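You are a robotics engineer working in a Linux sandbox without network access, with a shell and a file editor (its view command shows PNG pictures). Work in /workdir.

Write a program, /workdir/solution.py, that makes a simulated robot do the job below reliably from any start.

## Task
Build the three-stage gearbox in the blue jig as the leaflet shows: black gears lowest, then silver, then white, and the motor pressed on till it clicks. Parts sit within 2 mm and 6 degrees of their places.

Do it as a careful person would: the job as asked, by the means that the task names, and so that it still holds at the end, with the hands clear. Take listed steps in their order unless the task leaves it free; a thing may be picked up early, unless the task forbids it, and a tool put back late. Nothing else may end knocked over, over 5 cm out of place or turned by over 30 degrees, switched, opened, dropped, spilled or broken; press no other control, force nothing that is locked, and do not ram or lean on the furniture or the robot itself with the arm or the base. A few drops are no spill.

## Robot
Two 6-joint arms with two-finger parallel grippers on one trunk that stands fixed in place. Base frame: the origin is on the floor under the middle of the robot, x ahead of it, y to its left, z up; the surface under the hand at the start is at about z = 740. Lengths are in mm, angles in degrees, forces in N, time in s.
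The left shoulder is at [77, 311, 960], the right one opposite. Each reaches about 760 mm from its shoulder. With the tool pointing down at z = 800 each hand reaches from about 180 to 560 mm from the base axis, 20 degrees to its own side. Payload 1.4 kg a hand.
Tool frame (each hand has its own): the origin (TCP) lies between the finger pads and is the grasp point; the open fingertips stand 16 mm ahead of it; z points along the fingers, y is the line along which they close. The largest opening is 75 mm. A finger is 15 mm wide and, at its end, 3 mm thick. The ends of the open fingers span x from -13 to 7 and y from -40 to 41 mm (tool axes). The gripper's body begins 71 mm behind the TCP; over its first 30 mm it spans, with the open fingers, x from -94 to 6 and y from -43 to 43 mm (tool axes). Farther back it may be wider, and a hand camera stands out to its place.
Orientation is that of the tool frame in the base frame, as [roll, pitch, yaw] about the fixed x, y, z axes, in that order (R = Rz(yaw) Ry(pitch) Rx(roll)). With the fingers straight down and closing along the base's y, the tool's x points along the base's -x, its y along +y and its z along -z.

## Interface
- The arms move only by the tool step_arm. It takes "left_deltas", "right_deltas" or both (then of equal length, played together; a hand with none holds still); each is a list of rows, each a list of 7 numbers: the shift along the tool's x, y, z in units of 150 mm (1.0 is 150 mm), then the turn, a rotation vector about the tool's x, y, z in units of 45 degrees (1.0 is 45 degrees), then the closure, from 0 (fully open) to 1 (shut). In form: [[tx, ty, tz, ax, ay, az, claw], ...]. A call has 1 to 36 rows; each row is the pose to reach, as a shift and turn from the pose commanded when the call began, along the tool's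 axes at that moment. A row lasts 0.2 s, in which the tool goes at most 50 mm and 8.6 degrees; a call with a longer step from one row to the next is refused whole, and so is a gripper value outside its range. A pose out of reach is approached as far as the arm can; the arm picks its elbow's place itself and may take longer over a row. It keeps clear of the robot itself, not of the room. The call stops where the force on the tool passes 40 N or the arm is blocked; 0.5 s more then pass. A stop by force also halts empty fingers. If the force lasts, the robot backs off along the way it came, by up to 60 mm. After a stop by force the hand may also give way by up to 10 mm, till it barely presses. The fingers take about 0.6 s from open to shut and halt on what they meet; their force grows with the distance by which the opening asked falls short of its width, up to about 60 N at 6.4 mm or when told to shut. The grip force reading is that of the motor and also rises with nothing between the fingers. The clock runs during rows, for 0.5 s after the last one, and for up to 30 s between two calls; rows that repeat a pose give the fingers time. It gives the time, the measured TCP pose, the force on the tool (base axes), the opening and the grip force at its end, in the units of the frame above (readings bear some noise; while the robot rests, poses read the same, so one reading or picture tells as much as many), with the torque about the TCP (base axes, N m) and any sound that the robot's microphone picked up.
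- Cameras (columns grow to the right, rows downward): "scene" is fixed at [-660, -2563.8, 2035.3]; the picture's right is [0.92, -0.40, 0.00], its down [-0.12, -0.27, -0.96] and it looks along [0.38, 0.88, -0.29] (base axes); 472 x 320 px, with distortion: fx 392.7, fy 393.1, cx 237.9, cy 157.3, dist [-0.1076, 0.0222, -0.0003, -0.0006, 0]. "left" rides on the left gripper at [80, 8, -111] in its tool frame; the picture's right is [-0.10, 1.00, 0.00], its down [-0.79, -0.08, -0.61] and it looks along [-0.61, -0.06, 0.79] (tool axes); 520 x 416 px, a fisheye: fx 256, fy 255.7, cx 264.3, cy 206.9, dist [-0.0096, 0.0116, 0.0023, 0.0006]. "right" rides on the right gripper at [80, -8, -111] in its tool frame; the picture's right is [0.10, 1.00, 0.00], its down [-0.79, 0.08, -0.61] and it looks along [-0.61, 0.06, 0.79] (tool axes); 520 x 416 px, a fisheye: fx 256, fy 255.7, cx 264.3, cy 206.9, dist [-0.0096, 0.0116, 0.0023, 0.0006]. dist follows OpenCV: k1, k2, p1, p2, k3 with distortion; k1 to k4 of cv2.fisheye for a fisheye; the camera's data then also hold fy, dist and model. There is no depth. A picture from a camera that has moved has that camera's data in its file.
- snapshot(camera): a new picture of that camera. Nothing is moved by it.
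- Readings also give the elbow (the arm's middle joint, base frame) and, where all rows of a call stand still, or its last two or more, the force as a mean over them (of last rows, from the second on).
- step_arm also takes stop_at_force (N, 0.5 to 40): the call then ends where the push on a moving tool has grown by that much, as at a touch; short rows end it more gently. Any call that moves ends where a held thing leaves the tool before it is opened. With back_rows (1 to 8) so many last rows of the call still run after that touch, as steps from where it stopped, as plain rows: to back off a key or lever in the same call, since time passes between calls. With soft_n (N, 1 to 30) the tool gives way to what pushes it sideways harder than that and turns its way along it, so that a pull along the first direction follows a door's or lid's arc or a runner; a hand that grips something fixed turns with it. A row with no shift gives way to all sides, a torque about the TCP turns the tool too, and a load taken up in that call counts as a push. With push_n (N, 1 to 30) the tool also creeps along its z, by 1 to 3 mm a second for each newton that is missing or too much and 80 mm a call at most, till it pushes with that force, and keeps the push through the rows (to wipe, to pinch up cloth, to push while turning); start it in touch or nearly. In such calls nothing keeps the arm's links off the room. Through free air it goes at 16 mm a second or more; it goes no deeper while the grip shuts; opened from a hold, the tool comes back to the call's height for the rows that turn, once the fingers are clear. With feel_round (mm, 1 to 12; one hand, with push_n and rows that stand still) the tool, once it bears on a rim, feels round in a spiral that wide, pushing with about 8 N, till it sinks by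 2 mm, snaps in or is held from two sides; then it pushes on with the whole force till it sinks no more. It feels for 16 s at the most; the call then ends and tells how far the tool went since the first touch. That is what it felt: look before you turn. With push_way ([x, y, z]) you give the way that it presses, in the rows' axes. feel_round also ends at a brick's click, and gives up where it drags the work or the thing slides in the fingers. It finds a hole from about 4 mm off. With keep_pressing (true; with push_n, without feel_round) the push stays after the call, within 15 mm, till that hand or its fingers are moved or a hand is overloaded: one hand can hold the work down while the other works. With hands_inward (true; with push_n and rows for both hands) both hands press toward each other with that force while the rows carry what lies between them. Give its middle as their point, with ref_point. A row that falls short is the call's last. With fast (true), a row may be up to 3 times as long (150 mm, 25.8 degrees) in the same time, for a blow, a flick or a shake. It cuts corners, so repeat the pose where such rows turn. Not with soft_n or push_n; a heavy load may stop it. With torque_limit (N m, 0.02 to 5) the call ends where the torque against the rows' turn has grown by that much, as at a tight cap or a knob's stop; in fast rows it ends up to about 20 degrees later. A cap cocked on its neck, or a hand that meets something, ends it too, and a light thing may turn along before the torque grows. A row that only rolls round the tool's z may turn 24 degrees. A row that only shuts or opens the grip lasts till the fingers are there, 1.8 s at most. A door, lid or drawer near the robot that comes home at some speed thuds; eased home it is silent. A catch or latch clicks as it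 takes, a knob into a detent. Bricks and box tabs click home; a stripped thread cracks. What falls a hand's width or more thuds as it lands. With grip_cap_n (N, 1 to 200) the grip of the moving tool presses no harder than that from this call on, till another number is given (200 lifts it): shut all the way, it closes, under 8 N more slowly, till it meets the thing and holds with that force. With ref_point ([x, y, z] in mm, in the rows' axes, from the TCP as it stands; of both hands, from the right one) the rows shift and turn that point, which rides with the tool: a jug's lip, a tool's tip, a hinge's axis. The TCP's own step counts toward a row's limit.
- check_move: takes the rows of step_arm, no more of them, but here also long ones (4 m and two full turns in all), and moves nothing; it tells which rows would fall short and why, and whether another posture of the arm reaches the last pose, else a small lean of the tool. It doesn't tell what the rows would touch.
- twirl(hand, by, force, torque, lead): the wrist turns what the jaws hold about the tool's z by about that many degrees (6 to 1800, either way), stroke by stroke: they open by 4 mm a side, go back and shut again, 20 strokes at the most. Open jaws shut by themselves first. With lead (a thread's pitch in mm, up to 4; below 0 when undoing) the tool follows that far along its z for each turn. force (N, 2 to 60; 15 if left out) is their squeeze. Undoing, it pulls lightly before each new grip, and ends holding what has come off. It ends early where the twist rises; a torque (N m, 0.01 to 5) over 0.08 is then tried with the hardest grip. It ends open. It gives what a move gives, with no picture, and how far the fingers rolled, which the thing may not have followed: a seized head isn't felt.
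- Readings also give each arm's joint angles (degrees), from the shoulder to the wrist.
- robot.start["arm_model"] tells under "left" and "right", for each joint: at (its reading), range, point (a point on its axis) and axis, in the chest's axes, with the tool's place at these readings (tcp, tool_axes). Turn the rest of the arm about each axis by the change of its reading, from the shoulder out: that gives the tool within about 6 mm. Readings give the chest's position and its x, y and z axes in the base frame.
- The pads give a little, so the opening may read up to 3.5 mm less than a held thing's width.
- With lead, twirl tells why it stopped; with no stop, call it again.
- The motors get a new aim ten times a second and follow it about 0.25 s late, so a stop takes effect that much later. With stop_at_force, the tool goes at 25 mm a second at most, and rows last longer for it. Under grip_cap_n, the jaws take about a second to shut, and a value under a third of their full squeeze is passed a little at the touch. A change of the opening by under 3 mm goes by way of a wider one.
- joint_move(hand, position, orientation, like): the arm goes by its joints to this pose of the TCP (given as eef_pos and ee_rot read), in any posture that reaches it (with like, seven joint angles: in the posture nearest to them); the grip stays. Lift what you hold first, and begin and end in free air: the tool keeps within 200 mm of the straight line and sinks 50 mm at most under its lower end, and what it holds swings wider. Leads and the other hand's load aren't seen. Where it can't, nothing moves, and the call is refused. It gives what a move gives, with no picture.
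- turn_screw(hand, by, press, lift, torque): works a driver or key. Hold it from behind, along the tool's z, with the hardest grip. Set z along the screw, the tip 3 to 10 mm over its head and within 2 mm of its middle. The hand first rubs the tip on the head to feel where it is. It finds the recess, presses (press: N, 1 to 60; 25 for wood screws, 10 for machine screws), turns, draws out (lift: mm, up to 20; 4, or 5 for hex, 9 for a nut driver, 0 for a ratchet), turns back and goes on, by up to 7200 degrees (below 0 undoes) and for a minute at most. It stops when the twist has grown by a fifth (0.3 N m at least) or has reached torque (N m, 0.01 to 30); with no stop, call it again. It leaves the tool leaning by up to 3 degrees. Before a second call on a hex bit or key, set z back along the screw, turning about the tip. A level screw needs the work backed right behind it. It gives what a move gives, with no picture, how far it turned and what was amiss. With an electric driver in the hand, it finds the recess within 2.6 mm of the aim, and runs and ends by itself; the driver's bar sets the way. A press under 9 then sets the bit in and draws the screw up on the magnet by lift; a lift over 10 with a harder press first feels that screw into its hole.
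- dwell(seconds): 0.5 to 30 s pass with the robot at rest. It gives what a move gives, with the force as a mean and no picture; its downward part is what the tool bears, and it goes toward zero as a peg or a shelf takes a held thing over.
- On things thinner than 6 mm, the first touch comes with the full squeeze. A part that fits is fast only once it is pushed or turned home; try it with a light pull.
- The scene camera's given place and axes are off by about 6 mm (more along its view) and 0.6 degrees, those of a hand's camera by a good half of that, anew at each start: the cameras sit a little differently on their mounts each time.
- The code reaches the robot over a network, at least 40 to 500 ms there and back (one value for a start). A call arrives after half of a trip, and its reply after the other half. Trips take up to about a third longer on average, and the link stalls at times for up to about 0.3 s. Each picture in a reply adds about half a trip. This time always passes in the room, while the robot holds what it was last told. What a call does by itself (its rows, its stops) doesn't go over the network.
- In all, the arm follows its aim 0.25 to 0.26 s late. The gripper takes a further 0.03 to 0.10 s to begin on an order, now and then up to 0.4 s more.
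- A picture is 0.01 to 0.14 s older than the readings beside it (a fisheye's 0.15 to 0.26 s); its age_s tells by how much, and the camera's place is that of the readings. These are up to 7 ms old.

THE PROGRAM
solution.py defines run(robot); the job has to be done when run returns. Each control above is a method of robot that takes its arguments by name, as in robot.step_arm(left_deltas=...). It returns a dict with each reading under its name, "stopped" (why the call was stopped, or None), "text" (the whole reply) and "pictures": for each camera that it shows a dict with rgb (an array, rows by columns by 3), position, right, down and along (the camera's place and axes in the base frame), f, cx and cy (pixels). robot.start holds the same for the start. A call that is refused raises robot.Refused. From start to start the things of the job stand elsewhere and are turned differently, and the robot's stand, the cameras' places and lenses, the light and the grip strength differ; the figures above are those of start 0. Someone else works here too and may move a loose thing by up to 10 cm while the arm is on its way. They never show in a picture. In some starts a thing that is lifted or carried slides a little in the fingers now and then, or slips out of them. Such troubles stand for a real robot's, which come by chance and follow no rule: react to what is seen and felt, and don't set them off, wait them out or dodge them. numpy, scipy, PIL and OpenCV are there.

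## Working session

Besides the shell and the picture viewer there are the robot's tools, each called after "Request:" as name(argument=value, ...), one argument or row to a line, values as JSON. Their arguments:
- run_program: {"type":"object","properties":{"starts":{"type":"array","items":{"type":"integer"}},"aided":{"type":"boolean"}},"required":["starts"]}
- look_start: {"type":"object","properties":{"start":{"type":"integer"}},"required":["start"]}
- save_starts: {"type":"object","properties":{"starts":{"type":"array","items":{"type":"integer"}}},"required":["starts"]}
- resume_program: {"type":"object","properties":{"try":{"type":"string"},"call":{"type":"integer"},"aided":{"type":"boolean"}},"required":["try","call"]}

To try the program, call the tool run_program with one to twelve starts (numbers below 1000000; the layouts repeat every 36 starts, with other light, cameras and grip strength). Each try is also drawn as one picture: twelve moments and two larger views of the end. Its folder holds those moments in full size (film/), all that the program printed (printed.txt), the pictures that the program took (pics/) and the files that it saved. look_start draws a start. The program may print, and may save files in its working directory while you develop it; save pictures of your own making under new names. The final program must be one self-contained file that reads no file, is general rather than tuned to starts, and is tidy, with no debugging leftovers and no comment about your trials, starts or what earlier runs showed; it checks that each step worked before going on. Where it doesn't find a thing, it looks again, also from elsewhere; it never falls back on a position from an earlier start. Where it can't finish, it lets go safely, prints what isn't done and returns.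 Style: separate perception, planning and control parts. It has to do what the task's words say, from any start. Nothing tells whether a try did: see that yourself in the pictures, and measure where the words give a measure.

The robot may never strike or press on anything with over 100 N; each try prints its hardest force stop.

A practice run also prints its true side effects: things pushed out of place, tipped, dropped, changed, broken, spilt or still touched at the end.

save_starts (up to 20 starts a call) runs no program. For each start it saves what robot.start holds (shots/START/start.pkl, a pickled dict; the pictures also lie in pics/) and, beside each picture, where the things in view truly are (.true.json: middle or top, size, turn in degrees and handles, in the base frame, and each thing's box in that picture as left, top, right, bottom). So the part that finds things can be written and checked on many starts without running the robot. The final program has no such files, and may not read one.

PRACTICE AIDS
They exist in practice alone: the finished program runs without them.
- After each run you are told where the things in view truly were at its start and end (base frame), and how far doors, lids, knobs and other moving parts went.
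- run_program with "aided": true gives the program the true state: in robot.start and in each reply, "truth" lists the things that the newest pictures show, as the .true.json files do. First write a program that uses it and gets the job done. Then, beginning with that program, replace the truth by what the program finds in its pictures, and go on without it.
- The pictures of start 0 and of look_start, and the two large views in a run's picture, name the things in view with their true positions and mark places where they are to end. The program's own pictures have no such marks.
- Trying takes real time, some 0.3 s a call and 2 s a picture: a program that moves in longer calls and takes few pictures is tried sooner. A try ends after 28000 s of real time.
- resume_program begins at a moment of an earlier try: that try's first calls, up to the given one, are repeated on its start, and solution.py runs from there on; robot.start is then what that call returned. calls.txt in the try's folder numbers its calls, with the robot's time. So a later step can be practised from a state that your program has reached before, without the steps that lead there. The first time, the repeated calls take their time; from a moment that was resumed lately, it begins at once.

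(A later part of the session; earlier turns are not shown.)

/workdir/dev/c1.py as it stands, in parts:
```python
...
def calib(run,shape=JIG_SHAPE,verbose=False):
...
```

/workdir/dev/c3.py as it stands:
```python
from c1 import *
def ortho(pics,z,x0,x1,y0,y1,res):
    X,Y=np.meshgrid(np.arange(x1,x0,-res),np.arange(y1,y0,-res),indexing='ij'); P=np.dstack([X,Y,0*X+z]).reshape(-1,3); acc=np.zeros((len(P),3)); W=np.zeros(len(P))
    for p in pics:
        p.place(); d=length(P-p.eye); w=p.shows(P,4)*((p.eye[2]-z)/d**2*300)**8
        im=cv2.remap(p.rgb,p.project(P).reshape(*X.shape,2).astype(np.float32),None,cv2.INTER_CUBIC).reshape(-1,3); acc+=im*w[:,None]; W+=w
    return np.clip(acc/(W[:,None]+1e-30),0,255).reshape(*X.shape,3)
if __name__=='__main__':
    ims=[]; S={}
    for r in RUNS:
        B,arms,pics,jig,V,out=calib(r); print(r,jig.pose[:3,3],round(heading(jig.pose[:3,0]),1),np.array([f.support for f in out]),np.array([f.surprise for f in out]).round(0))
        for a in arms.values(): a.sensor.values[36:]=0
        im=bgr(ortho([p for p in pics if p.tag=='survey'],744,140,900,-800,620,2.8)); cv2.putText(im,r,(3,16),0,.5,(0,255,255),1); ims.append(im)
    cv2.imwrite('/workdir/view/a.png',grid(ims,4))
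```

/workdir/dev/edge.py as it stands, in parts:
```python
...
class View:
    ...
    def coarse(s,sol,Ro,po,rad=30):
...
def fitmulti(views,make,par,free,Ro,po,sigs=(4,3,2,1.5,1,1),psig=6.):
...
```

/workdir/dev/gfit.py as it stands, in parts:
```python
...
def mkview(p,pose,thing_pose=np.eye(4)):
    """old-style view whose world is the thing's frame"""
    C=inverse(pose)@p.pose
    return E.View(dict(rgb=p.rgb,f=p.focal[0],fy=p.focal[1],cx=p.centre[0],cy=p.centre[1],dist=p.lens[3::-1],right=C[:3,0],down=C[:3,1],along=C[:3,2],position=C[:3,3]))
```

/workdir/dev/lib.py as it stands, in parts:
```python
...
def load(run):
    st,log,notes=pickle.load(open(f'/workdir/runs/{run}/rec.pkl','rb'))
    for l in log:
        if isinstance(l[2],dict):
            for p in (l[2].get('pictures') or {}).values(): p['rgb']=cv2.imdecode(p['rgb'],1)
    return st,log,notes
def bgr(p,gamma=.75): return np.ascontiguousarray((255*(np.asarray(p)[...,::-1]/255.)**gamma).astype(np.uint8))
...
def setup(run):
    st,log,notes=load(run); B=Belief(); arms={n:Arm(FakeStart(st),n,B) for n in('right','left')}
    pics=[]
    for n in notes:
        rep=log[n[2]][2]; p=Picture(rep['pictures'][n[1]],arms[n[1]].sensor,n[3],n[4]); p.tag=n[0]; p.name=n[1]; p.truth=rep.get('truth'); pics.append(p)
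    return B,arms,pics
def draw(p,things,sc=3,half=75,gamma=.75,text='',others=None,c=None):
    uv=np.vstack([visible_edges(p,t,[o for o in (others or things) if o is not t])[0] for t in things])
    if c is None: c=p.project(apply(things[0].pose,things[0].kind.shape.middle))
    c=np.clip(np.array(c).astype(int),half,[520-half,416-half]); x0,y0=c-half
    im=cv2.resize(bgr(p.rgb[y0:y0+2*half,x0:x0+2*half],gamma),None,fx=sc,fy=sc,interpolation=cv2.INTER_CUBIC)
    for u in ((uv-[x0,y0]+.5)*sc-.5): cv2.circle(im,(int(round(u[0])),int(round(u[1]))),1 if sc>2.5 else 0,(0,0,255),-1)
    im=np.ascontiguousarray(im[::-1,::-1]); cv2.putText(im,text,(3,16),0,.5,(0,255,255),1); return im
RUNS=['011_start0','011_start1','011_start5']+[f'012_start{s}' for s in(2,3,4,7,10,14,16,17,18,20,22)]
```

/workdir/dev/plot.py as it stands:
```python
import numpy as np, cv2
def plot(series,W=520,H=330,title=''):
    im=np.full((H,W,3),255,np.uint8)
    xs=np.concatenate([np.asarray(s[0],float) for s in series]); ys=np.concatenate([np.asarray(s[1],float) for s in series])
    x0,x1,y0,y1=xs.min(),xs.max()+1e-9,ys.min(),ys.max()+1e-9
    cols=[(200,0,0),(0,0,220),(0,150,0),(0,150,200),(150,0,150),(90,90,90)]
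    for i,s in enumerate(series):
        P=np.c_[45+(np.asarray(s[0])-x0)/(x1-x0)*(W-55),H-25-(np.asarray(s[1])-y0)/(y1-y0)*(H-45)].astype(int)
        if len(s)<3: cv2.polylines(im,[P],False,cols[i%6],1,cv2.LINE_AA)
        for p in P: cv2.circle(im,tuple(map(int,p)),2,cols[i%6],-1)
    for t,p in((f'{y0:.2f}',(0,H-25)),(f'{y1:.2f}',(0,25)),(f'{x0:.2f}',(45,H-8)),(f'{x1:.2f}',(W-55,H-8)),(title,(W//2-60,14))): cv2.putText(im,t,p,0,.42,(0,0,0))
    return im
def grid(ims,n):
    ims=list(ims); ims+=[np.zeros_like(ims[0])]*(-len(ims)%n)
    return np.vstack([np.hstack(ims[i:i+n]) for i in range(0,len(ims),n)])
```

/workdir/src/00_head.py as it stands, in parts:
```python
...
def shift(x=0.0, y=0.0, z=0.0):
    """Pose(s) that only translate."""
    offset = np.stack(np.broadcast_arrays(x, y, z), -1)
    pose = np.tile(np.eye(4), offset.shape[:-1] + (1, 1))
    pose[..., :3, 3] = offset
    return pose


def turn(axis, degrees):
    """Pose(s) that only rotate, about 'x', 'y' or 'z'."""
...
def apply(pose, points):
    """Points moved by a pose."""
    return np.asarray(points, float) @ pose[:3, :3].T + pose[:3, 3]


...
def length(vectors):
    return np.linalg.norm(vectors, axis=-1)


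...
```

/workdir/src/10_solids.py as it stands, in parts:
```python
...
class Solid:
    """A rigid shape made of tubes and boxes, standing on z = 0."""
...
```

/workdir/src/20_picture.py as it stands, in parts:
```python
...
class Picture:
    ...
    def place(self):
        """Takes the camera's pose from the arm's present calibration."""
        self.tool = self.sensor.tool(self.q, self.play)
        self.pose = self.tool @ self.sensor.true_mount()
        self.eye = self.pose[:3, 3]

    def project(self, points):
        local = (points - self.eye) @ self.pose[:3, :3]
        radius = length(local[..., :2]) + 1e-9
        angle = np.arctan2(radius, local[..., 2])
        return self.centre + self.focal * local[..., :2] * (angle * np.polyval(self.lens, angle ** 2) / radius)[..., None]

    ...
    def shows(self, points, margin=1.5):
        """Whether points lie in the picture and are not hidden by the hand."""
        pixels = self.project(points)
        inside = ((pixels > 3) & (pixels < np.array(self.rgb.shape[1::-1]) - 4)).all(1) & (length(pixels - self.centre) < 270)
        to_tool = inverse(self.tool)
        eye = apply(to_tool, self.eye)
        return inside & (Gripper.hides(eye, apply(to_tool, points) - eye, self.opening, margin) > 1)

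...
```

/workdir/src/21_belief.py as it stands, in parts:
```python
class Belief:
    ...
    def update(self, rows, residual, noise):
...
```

View /workdir/view/a.png

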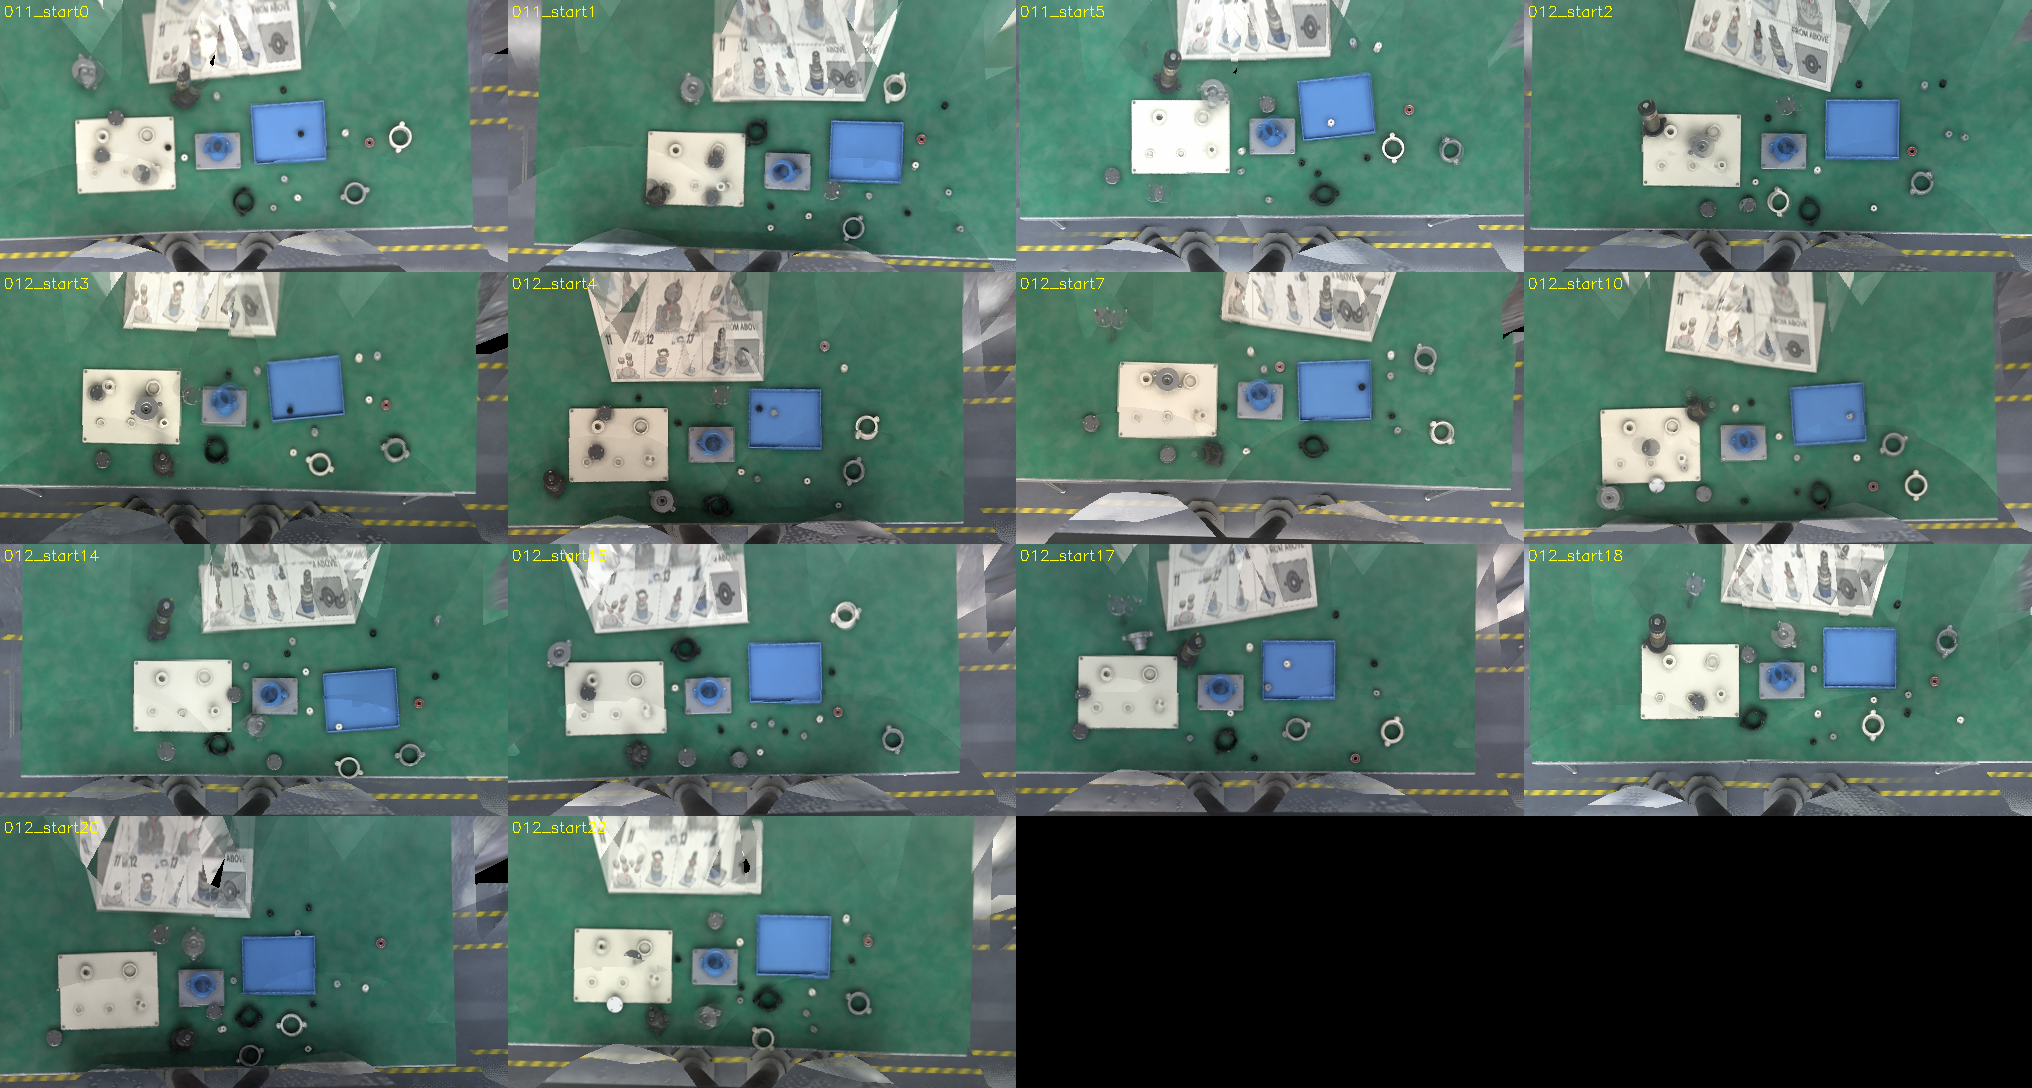

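```bash
cd /workdir/dev; cat > c4.py <<'E'
from c3 import *
D={}
for r in RUNS:
    B,arms,pics,jig,V,out=calib(r)
    for a in arms.values(): a.sensor.values[36:]=0
    D[r]=({n:a.sensor.values for n,a in arms.items()},jig.pose)
pickle.dump(D,open('calibs.pkl','wb'))
print(np.array([[v[0][n] for n in('right','left')] for v in D.values()]).mean(0)); print(np.array([[v[0][n] for n in('right','left')] for v in D.values()]).std(0))
E
python3 c4.py
cat >> lib.py <<'E'
def ready(run):
    B,arms,pics=setup(run); vals,J=pickle.load(open('/workdir/dev/calibs.pkl','rb'))[run]
    for n,a in arms.items(): a.sensor.values[:]=vals[n]
    for p in pics: p.place()
    return B,arms,pics,J
def truths(pics):
    th={}
    for p in pics:
        for t in p.truth or []: th[(t['name'],tuple(t['centre']))]=t
    return list(th.values())
def orthoT(pics,T,x0,x1,y0,y1,res,pw=8):
    X,Y=np.meshgrid(np.arange(x0,x1,res),np.arange(y1,y0,-res)); P=apply(T,np.dstack([X,Y,0*X]).reshape(-1,3)); acc=np.zeros((len(P),3)); W=np.zeros(len(P))
    for p in pics:
        d=length(P-p.eye); w=p.shows(P,4)*((p.eye[2]-P[:,2])/d**2*300)**pw
        im=cv2.remap(p.rgb,p.project(P).reshape(*X.shape,2).astype(np.float32),None,cv2.INTER_CUBIC).reshape(-1,3); acc+=im*w[:,None]; W+=w
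    return np.clip(acc/(W[:,None]+1e-30),0,255).reshape(*X.shape,3)
E
python3 - <<'E'
from lib import *
A=[];T=[]
for r in RUNS:
    B,arms,pics,J=ready(r); th=truths(pics)
    print(r,len(th),[(t['name'],t['centre'],t['size'],t['yaw']) for t in th if t['name'] in('gear tray','leaflet')], [t['name'] for t in th if t['tilt']>1],max(round(min(length(np.array(t['centre'][:2])-(60,s)) for s in(-300,300))) for t in th if t['name']!='leaflet'))
    if r in ('012_start20','012_start14'): A.append(orthoT([p for p in pics if p.name=='left'],J@shift(z=6),100,420,-130,110,.4,16))
im=np.hstack([bgr(a,1.3) for a in A]); im[::50,::4]=(0,0,255); im[::4,::50]=(0,0,255)
cv2.imwrite('/workdir/view/a.png',im)
E
```

```text
[[ 0.03 -0.2  -0.17 -0.45 -0.21 -0.    1.79 -0.78 -0.2  -0.11 -0.04  0.02 -0.24  0.03  0.31  0.28  0.01 -0.26 -0.01  0.   -0.   -0.    0.   -0.04  0.   -0.    0.01  0.43  0.65  0.   -0.15 -0.09
  -0.02 -0.05 -0.05 -0.14  0.    0.    0.    0.    0.    0.  ]
 [-0.01  0.21 -0.46  0.39 -0.12 -0.    0.68 -0.32 -0.18 -0.18 -0.13  0.02 -0.08  0.17  0.2   0.15 -0.53  0.6  -0.01 -0.01  0.    0.01 -0.   -0.05  0.   -0.01  0.01  0.41  0.65  0.   -0.14 -0.09
  -0.03 -0.05 -0.07 -0.13  0.    0.    0.    0.    0.    0.  ]]
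[[0.34 0.49 0.26 0.13 0.18 0.   2.17 1.83 1.21 0.13 0.12 0.07 1.19 0.63 0.54 1.55 1.44 1.42 0.01 0.01 0.02 0.03 0.   0.05 0.   0.01 0.01 0.11 0.   0.   0.01 0.02 0.01 0.02 0.01 0.01 0.   0.   0.
  0.   0.   0.  ]
 [0.38 0.44 0.45 0.21 0.22 0.   2.62 1.33 1.38 0.12 0.13 0.06 1.1  0.62 0.7  2.34 0.78 2.23 0.01 0.03 0.04 0.03 0.   0.04 0.   0.03 0.02 0.13 0.01 0.   0.02 0.03 0.03 0.03 0.02 0.01 0.   0.   0.
  0.   0.   0.  ]]
011_start0 20 [('gear tray', [522.0, -198.0, 746.0], [200.0, 160.0, 12.0], -88.0), ('leaflet', [781.0, -20.0, 873.0], [420.0, 193.0, 265.0], -86.0)] [] 641
011_start1 20 [('leaflet', [716.0, -144.0, 873.0], [420.0, 193.0, 265.0], -89.0), ('gear tray', [485.0, -365.0, 746.0], [200.0, 160.0, 12.0], -90.0)] [] 621
011_start5 20 [('gear tray', [602.0, -277.0, 746.0], [200.0, 160.0, 12.0], -85.0), ('leaflet', [839.0, -49.0, 873.0], [420.0, 193.0, 265.0], -89.0)] [] 715
012_start2 20 [('leaflet', [790.0, -50.0, 873.0], [420.0, 193.0, 265.0], -106.0), ('gear tray', [535.0, -315.0, 746.0], [200.0, 160.0, 12.0], -90.0)] ['geared motor'] 645
012_start3 20 [('gear tray', [579.0, -227.0, 746.0], [200.0, 160.0, 12.0], -84.0), ('leaflet', [834.0, 67.0, 873.0], [420.0, 193.0, 265.0], -92.0)] [] 629
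012_start4 17 [] [] 632
012_start7 20 [('gear tray', [559.0, -255.0, 746.0], [200.0, 160.0, 12.0], -87.0), ('leaflet', [821.0, -156.0, 873.0], [420.0, 193.0, 265.0], -97.0)] [] 664
012_start10 19 [('gear tray', [500.0, -238.0, 746.0], [200.0, 160.0, 12.0], -88.0)] ['planet carrier'] 552
012_start14 20 [('gear tray', [462.0, -387.0, 746.0], [200.0, 160.0, 12.0], -86.0), ('leaflet', [762.0, -156.0, 873.0], [420.0, 193.0, 265.0], -87.0)] [] 688
012_start16 20 [('gear tray', [535.0, -165.0, 746.0], [200.0, 160.0, 12.0], -90.0), ('leaflet', [765.0, 149.0, 873.0], [420.0, 193.0, 265.0], -87.0)] ['gear cover'] 629
012_start17 20 [('gear tray', [535.0, -165.0, 746.0], [200.0, 160.0, 12.0], -90.0), ('leaflet', [775.0, 7.0, 873.0], [420.0, 193.0, 265.0], -81.0)] ['gear cover'] 631
012_start18 20 [('gear tray', [585.0, -315.0, 746.0], [200.0, 160.0, 12.0], -90.0), ('leaflet', [820.0, -149.0, 873.0], [420.0, 193.0, 265.0], -96.0)] [] 688
012_start20 20 [('gear tray', [485.0, -165.0, 746.0], [200.0, 160.0, 12.0], -90.0), ('leaflet', [729.0, 116.0, 873.0], [420.0, 193.0, 265.0], -93.0)] ['planet carrier'] 594
012_start22 20 [('gear tray', [535.0, -165.0, 746.0], [200.0, 160.0, 12.0], -90.0), ('leaflet', [777.0, 140.0, 873.0], [420.0, 193.0, 265.0], -89.0)] ['planet carrier'] 593
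```

View /workdir/view/a.png

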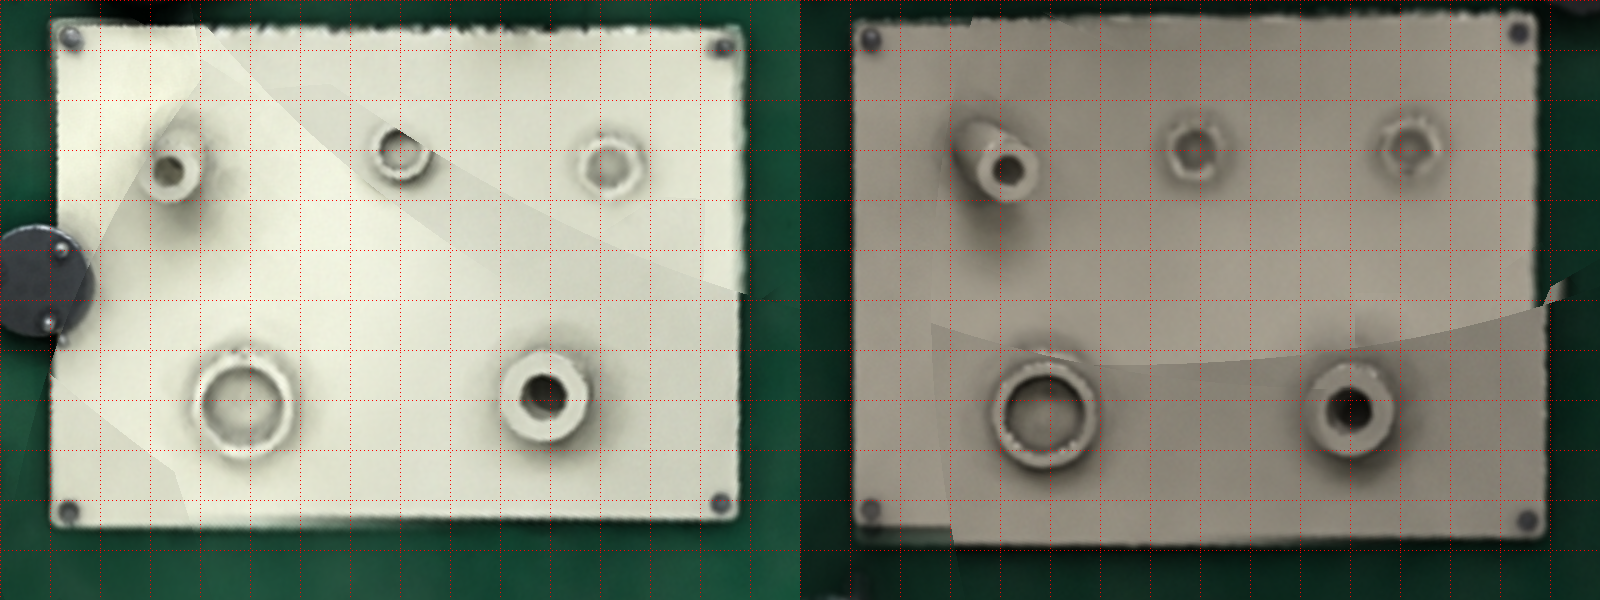

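```bash
cd /workdir/dev; cat > c5.py <<'E'
from c1 import *; from gfit import *
def plate(p):
    return E.Solid([(p[f'x{i}'],p[f'y{i}'],p[f'i{i}'],p[f'o{i}'],6,p[f'h{i}']) for i in range(5)]+[(a*p['sx'],b*p['sy'],0,p['rs'],6,7) for a in(-1,1) for b in(-1,1)],[(0,0,p['hx'],p['hy'],0,6)],skip=[(i,'ib') for i in range(5)]+[(i,'ob') for i in range(5,10)])
P=dict(hx=137.5,hy=102,sx=130.5,sy=95,rs=4.5)
for i,n in enumerate([(-86,52,6,11.5,36),(2,51,8,12,10),(85,51,8,12,10),(-60.5,-51,16,20,13),(61,-51,8.5,16.5,18)]): P.update({k+str(i):v for k,v in zip('xyioh',n)})
vs=[]
for r in ['012_start14','011_start5','012_start2','012_start18','012_start7']:
    B,arms,pics,J=ready(r)
    for p in pics:
        T=J@shift(258,-1); c=apply(T,np.array([[x,y,6] for x in(-100,0,100) for y in(-70,0,70)]))
        if p.shows(c).mean()>.6 and length(p.eye-T[:3,3])<330:
            v=mkview(p,T); v.coarse(plate(P),np.eye(3),np.zeros(3),10); vs.append(v)
print(len(vs)); vs=vs[:10]
E.fitmulti(vs,plate,P,[],np.eye(3),np.zeros(3),sigs=(4,3))
par,m=E.fitmulti(vs,plate,P,[k for k in P if k!='hx'],np.eye(3),np.zeros(3),sigs=(4,3,2,1.5,1),psig=3)
print({k:round(float(v),1) for k,v in par.items()},round(m,3))
cv2.imwrite('/workdir/view/a.png',grid([v.draw(plate(par),np.eye(3),np.zeros(3),sc=2.2,half=140,gamma=1.3) for v in vs[:6]],3))
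E
cat > c6.py <<'E'
from c1 import *; from gfit import *
def carrier(p):
    h=p['h']
    return E.Solid([(0,0,0,p['ro'],h-p['f'],h),(0,0,0,p['rn'],0,h-p['f'])]+[(p['e']*np.cos(a),p['e']*np.sin(a),0,p['rp'],h,h+p['hp']) for a in np.radians([0,120,240])])
def motor(p):
    h=p['h']
    return E.Solid([(0,0,0,p['ro'],p['z0'],p['z1']),(0,0,0,p['rb'],p['z1'],h),(0,0,0,p['rt'],h,h+p['ht'])]+[(s*34.5,0,0,6.1,p['z0'],p['z1']) for s in(-1,1)])
def cover(p): 
    h=p['h']
    return E.Solid([(0,0,p['ri'],p['ro'],h-p['f'],h),(0,0,0,p['rn'],0,h-p['f']-p['m']),(0,0,0,p['rm'],h-p['f']-p['m'],h-p['f'])]+[(s*34.5,0,0,6.1,h-p['f'],h) for s in(-1,1)],skip=[(0,'ib')])
def views(name,dyaw=0,n=14,dmax=330):
    out=[]
    for r in RUNS:
        B,arms,pics,J=ready(r)
        for t in truths(pics):
            if t['name']==name and t['tilt']<1:
                T=shift(*t['centre'][:2],t['foot_top_z'][0])@turn('z',t['yaw']+dyaw)
                for p in pics:
                    c=apply(T,np.array([[x,y,z] for x in(-35,35) for y in(-35,35) for z in(0,60)]))
                    if p.shows(c).all(): out.append((length(p.eye-T[:3,3]),len(out),mkview(p,T)))
    return [o[2] for o in sorted(out)[:n]]
ims=[]
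I,Z=np.eye(3),np.zeros(3)
for name,make,P,free,dy,half in [('geared motor',motor,dict(h=72,ro=29,z0=10.5,z1=16,rb=18,rt=6.5,ht=3),['z0','z1','rb','rt','ht','ro'],0,60),
   ('output spindle',carrier,dict(h=50.5,ro=21.5,f=4,rn=4,e=15.5,rp=2.2,hp=9.5),['ro','f','rn','e','hp','rp'],90,45),
   ('planet carrier',carrier,dict(h=14.5,ro=21.5,f=4,rn=7.5,e=15.5,rp=2.2,hp=9.5),['ro','f','e','hp','rp'],90,45),
   ('gear cover',cover,dict(h=33,ri=13,ro=29,f=6,rn=15,m=5,rm=18),['ri','f','rn','m','rm'],0,60)]:
    vs=views(name,dy)
    for v in vs: v.coarse(make(P),I,Z,8)
    par,m=E.fitmulti(vs,make,P,free,I,Z,sigs=(3,2,1.5,1,1),psig=2); print(name,{k:round(float(v),1) for k,v in par.items()},round(m,3))
    ims+=[v.draw(make(par),I,Z,sc=330/2/half,half=half,gamma=.65) for v in vs[:6]]
cv2.imwrite('/workdir/view/b.png',grid(ims,6))
E
python3 c5.py & python3 c6.py; wait
```

```text
7
{'hx': 137.5, 'hy': 101.2, 'sx': 131.6, 'sy': 95.3, 'rs': 5.8, 'x0': -86.9, 'y0': 48.6, 'i0': 5.4, 'o0': 11.0, 'h0': 35.6, 'x1': 0.4, 'y1': 46.4, 'i1': 8.8, 'o1': 10.1, 'h1': 4.7, 'x2': 86.7, 'y2': 47.9, 'i2': 8.4, 'o2': 8.4, 'h2': 6.3, 'x3': -60.9, 'y3': -52.0, 'i3': 18.1, 'o3': 18.1, 'h3': 9.3, 'x4': 61.0, 'y4': -50.8, 'i4': 8.9, 'o4': 17.3, 'h4': 13.7} 0.204
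geared motor {'h': 72.0, 'ro': 29.1, 'z0': 12.9, 'z1': 13.5, 'rb': 18.3, 'rt': 6.1, 'ht': 3.2} 0.299
output spindle {'h': 50.5, 'ro': 22.3, 'f': 0.0, 'rn': 5.0, 'e': 16.7, 'rp': 1.6, 'hp': 8.7} 0.193
planet carrier {'h': 14.5, 'ro': 21.4, 'f': 0.0, 'rn': 7.5, 'e': 15.9, 'rp': 1.7, 'hp': 8.2} 0.168
gear cover {'h': 33.0, 'ri': 13.1, 'ro': 29.0, 'f': 0.0, 'rn': 14.7, 'm': 4.9, 'rm': 18.0} 0.19
```

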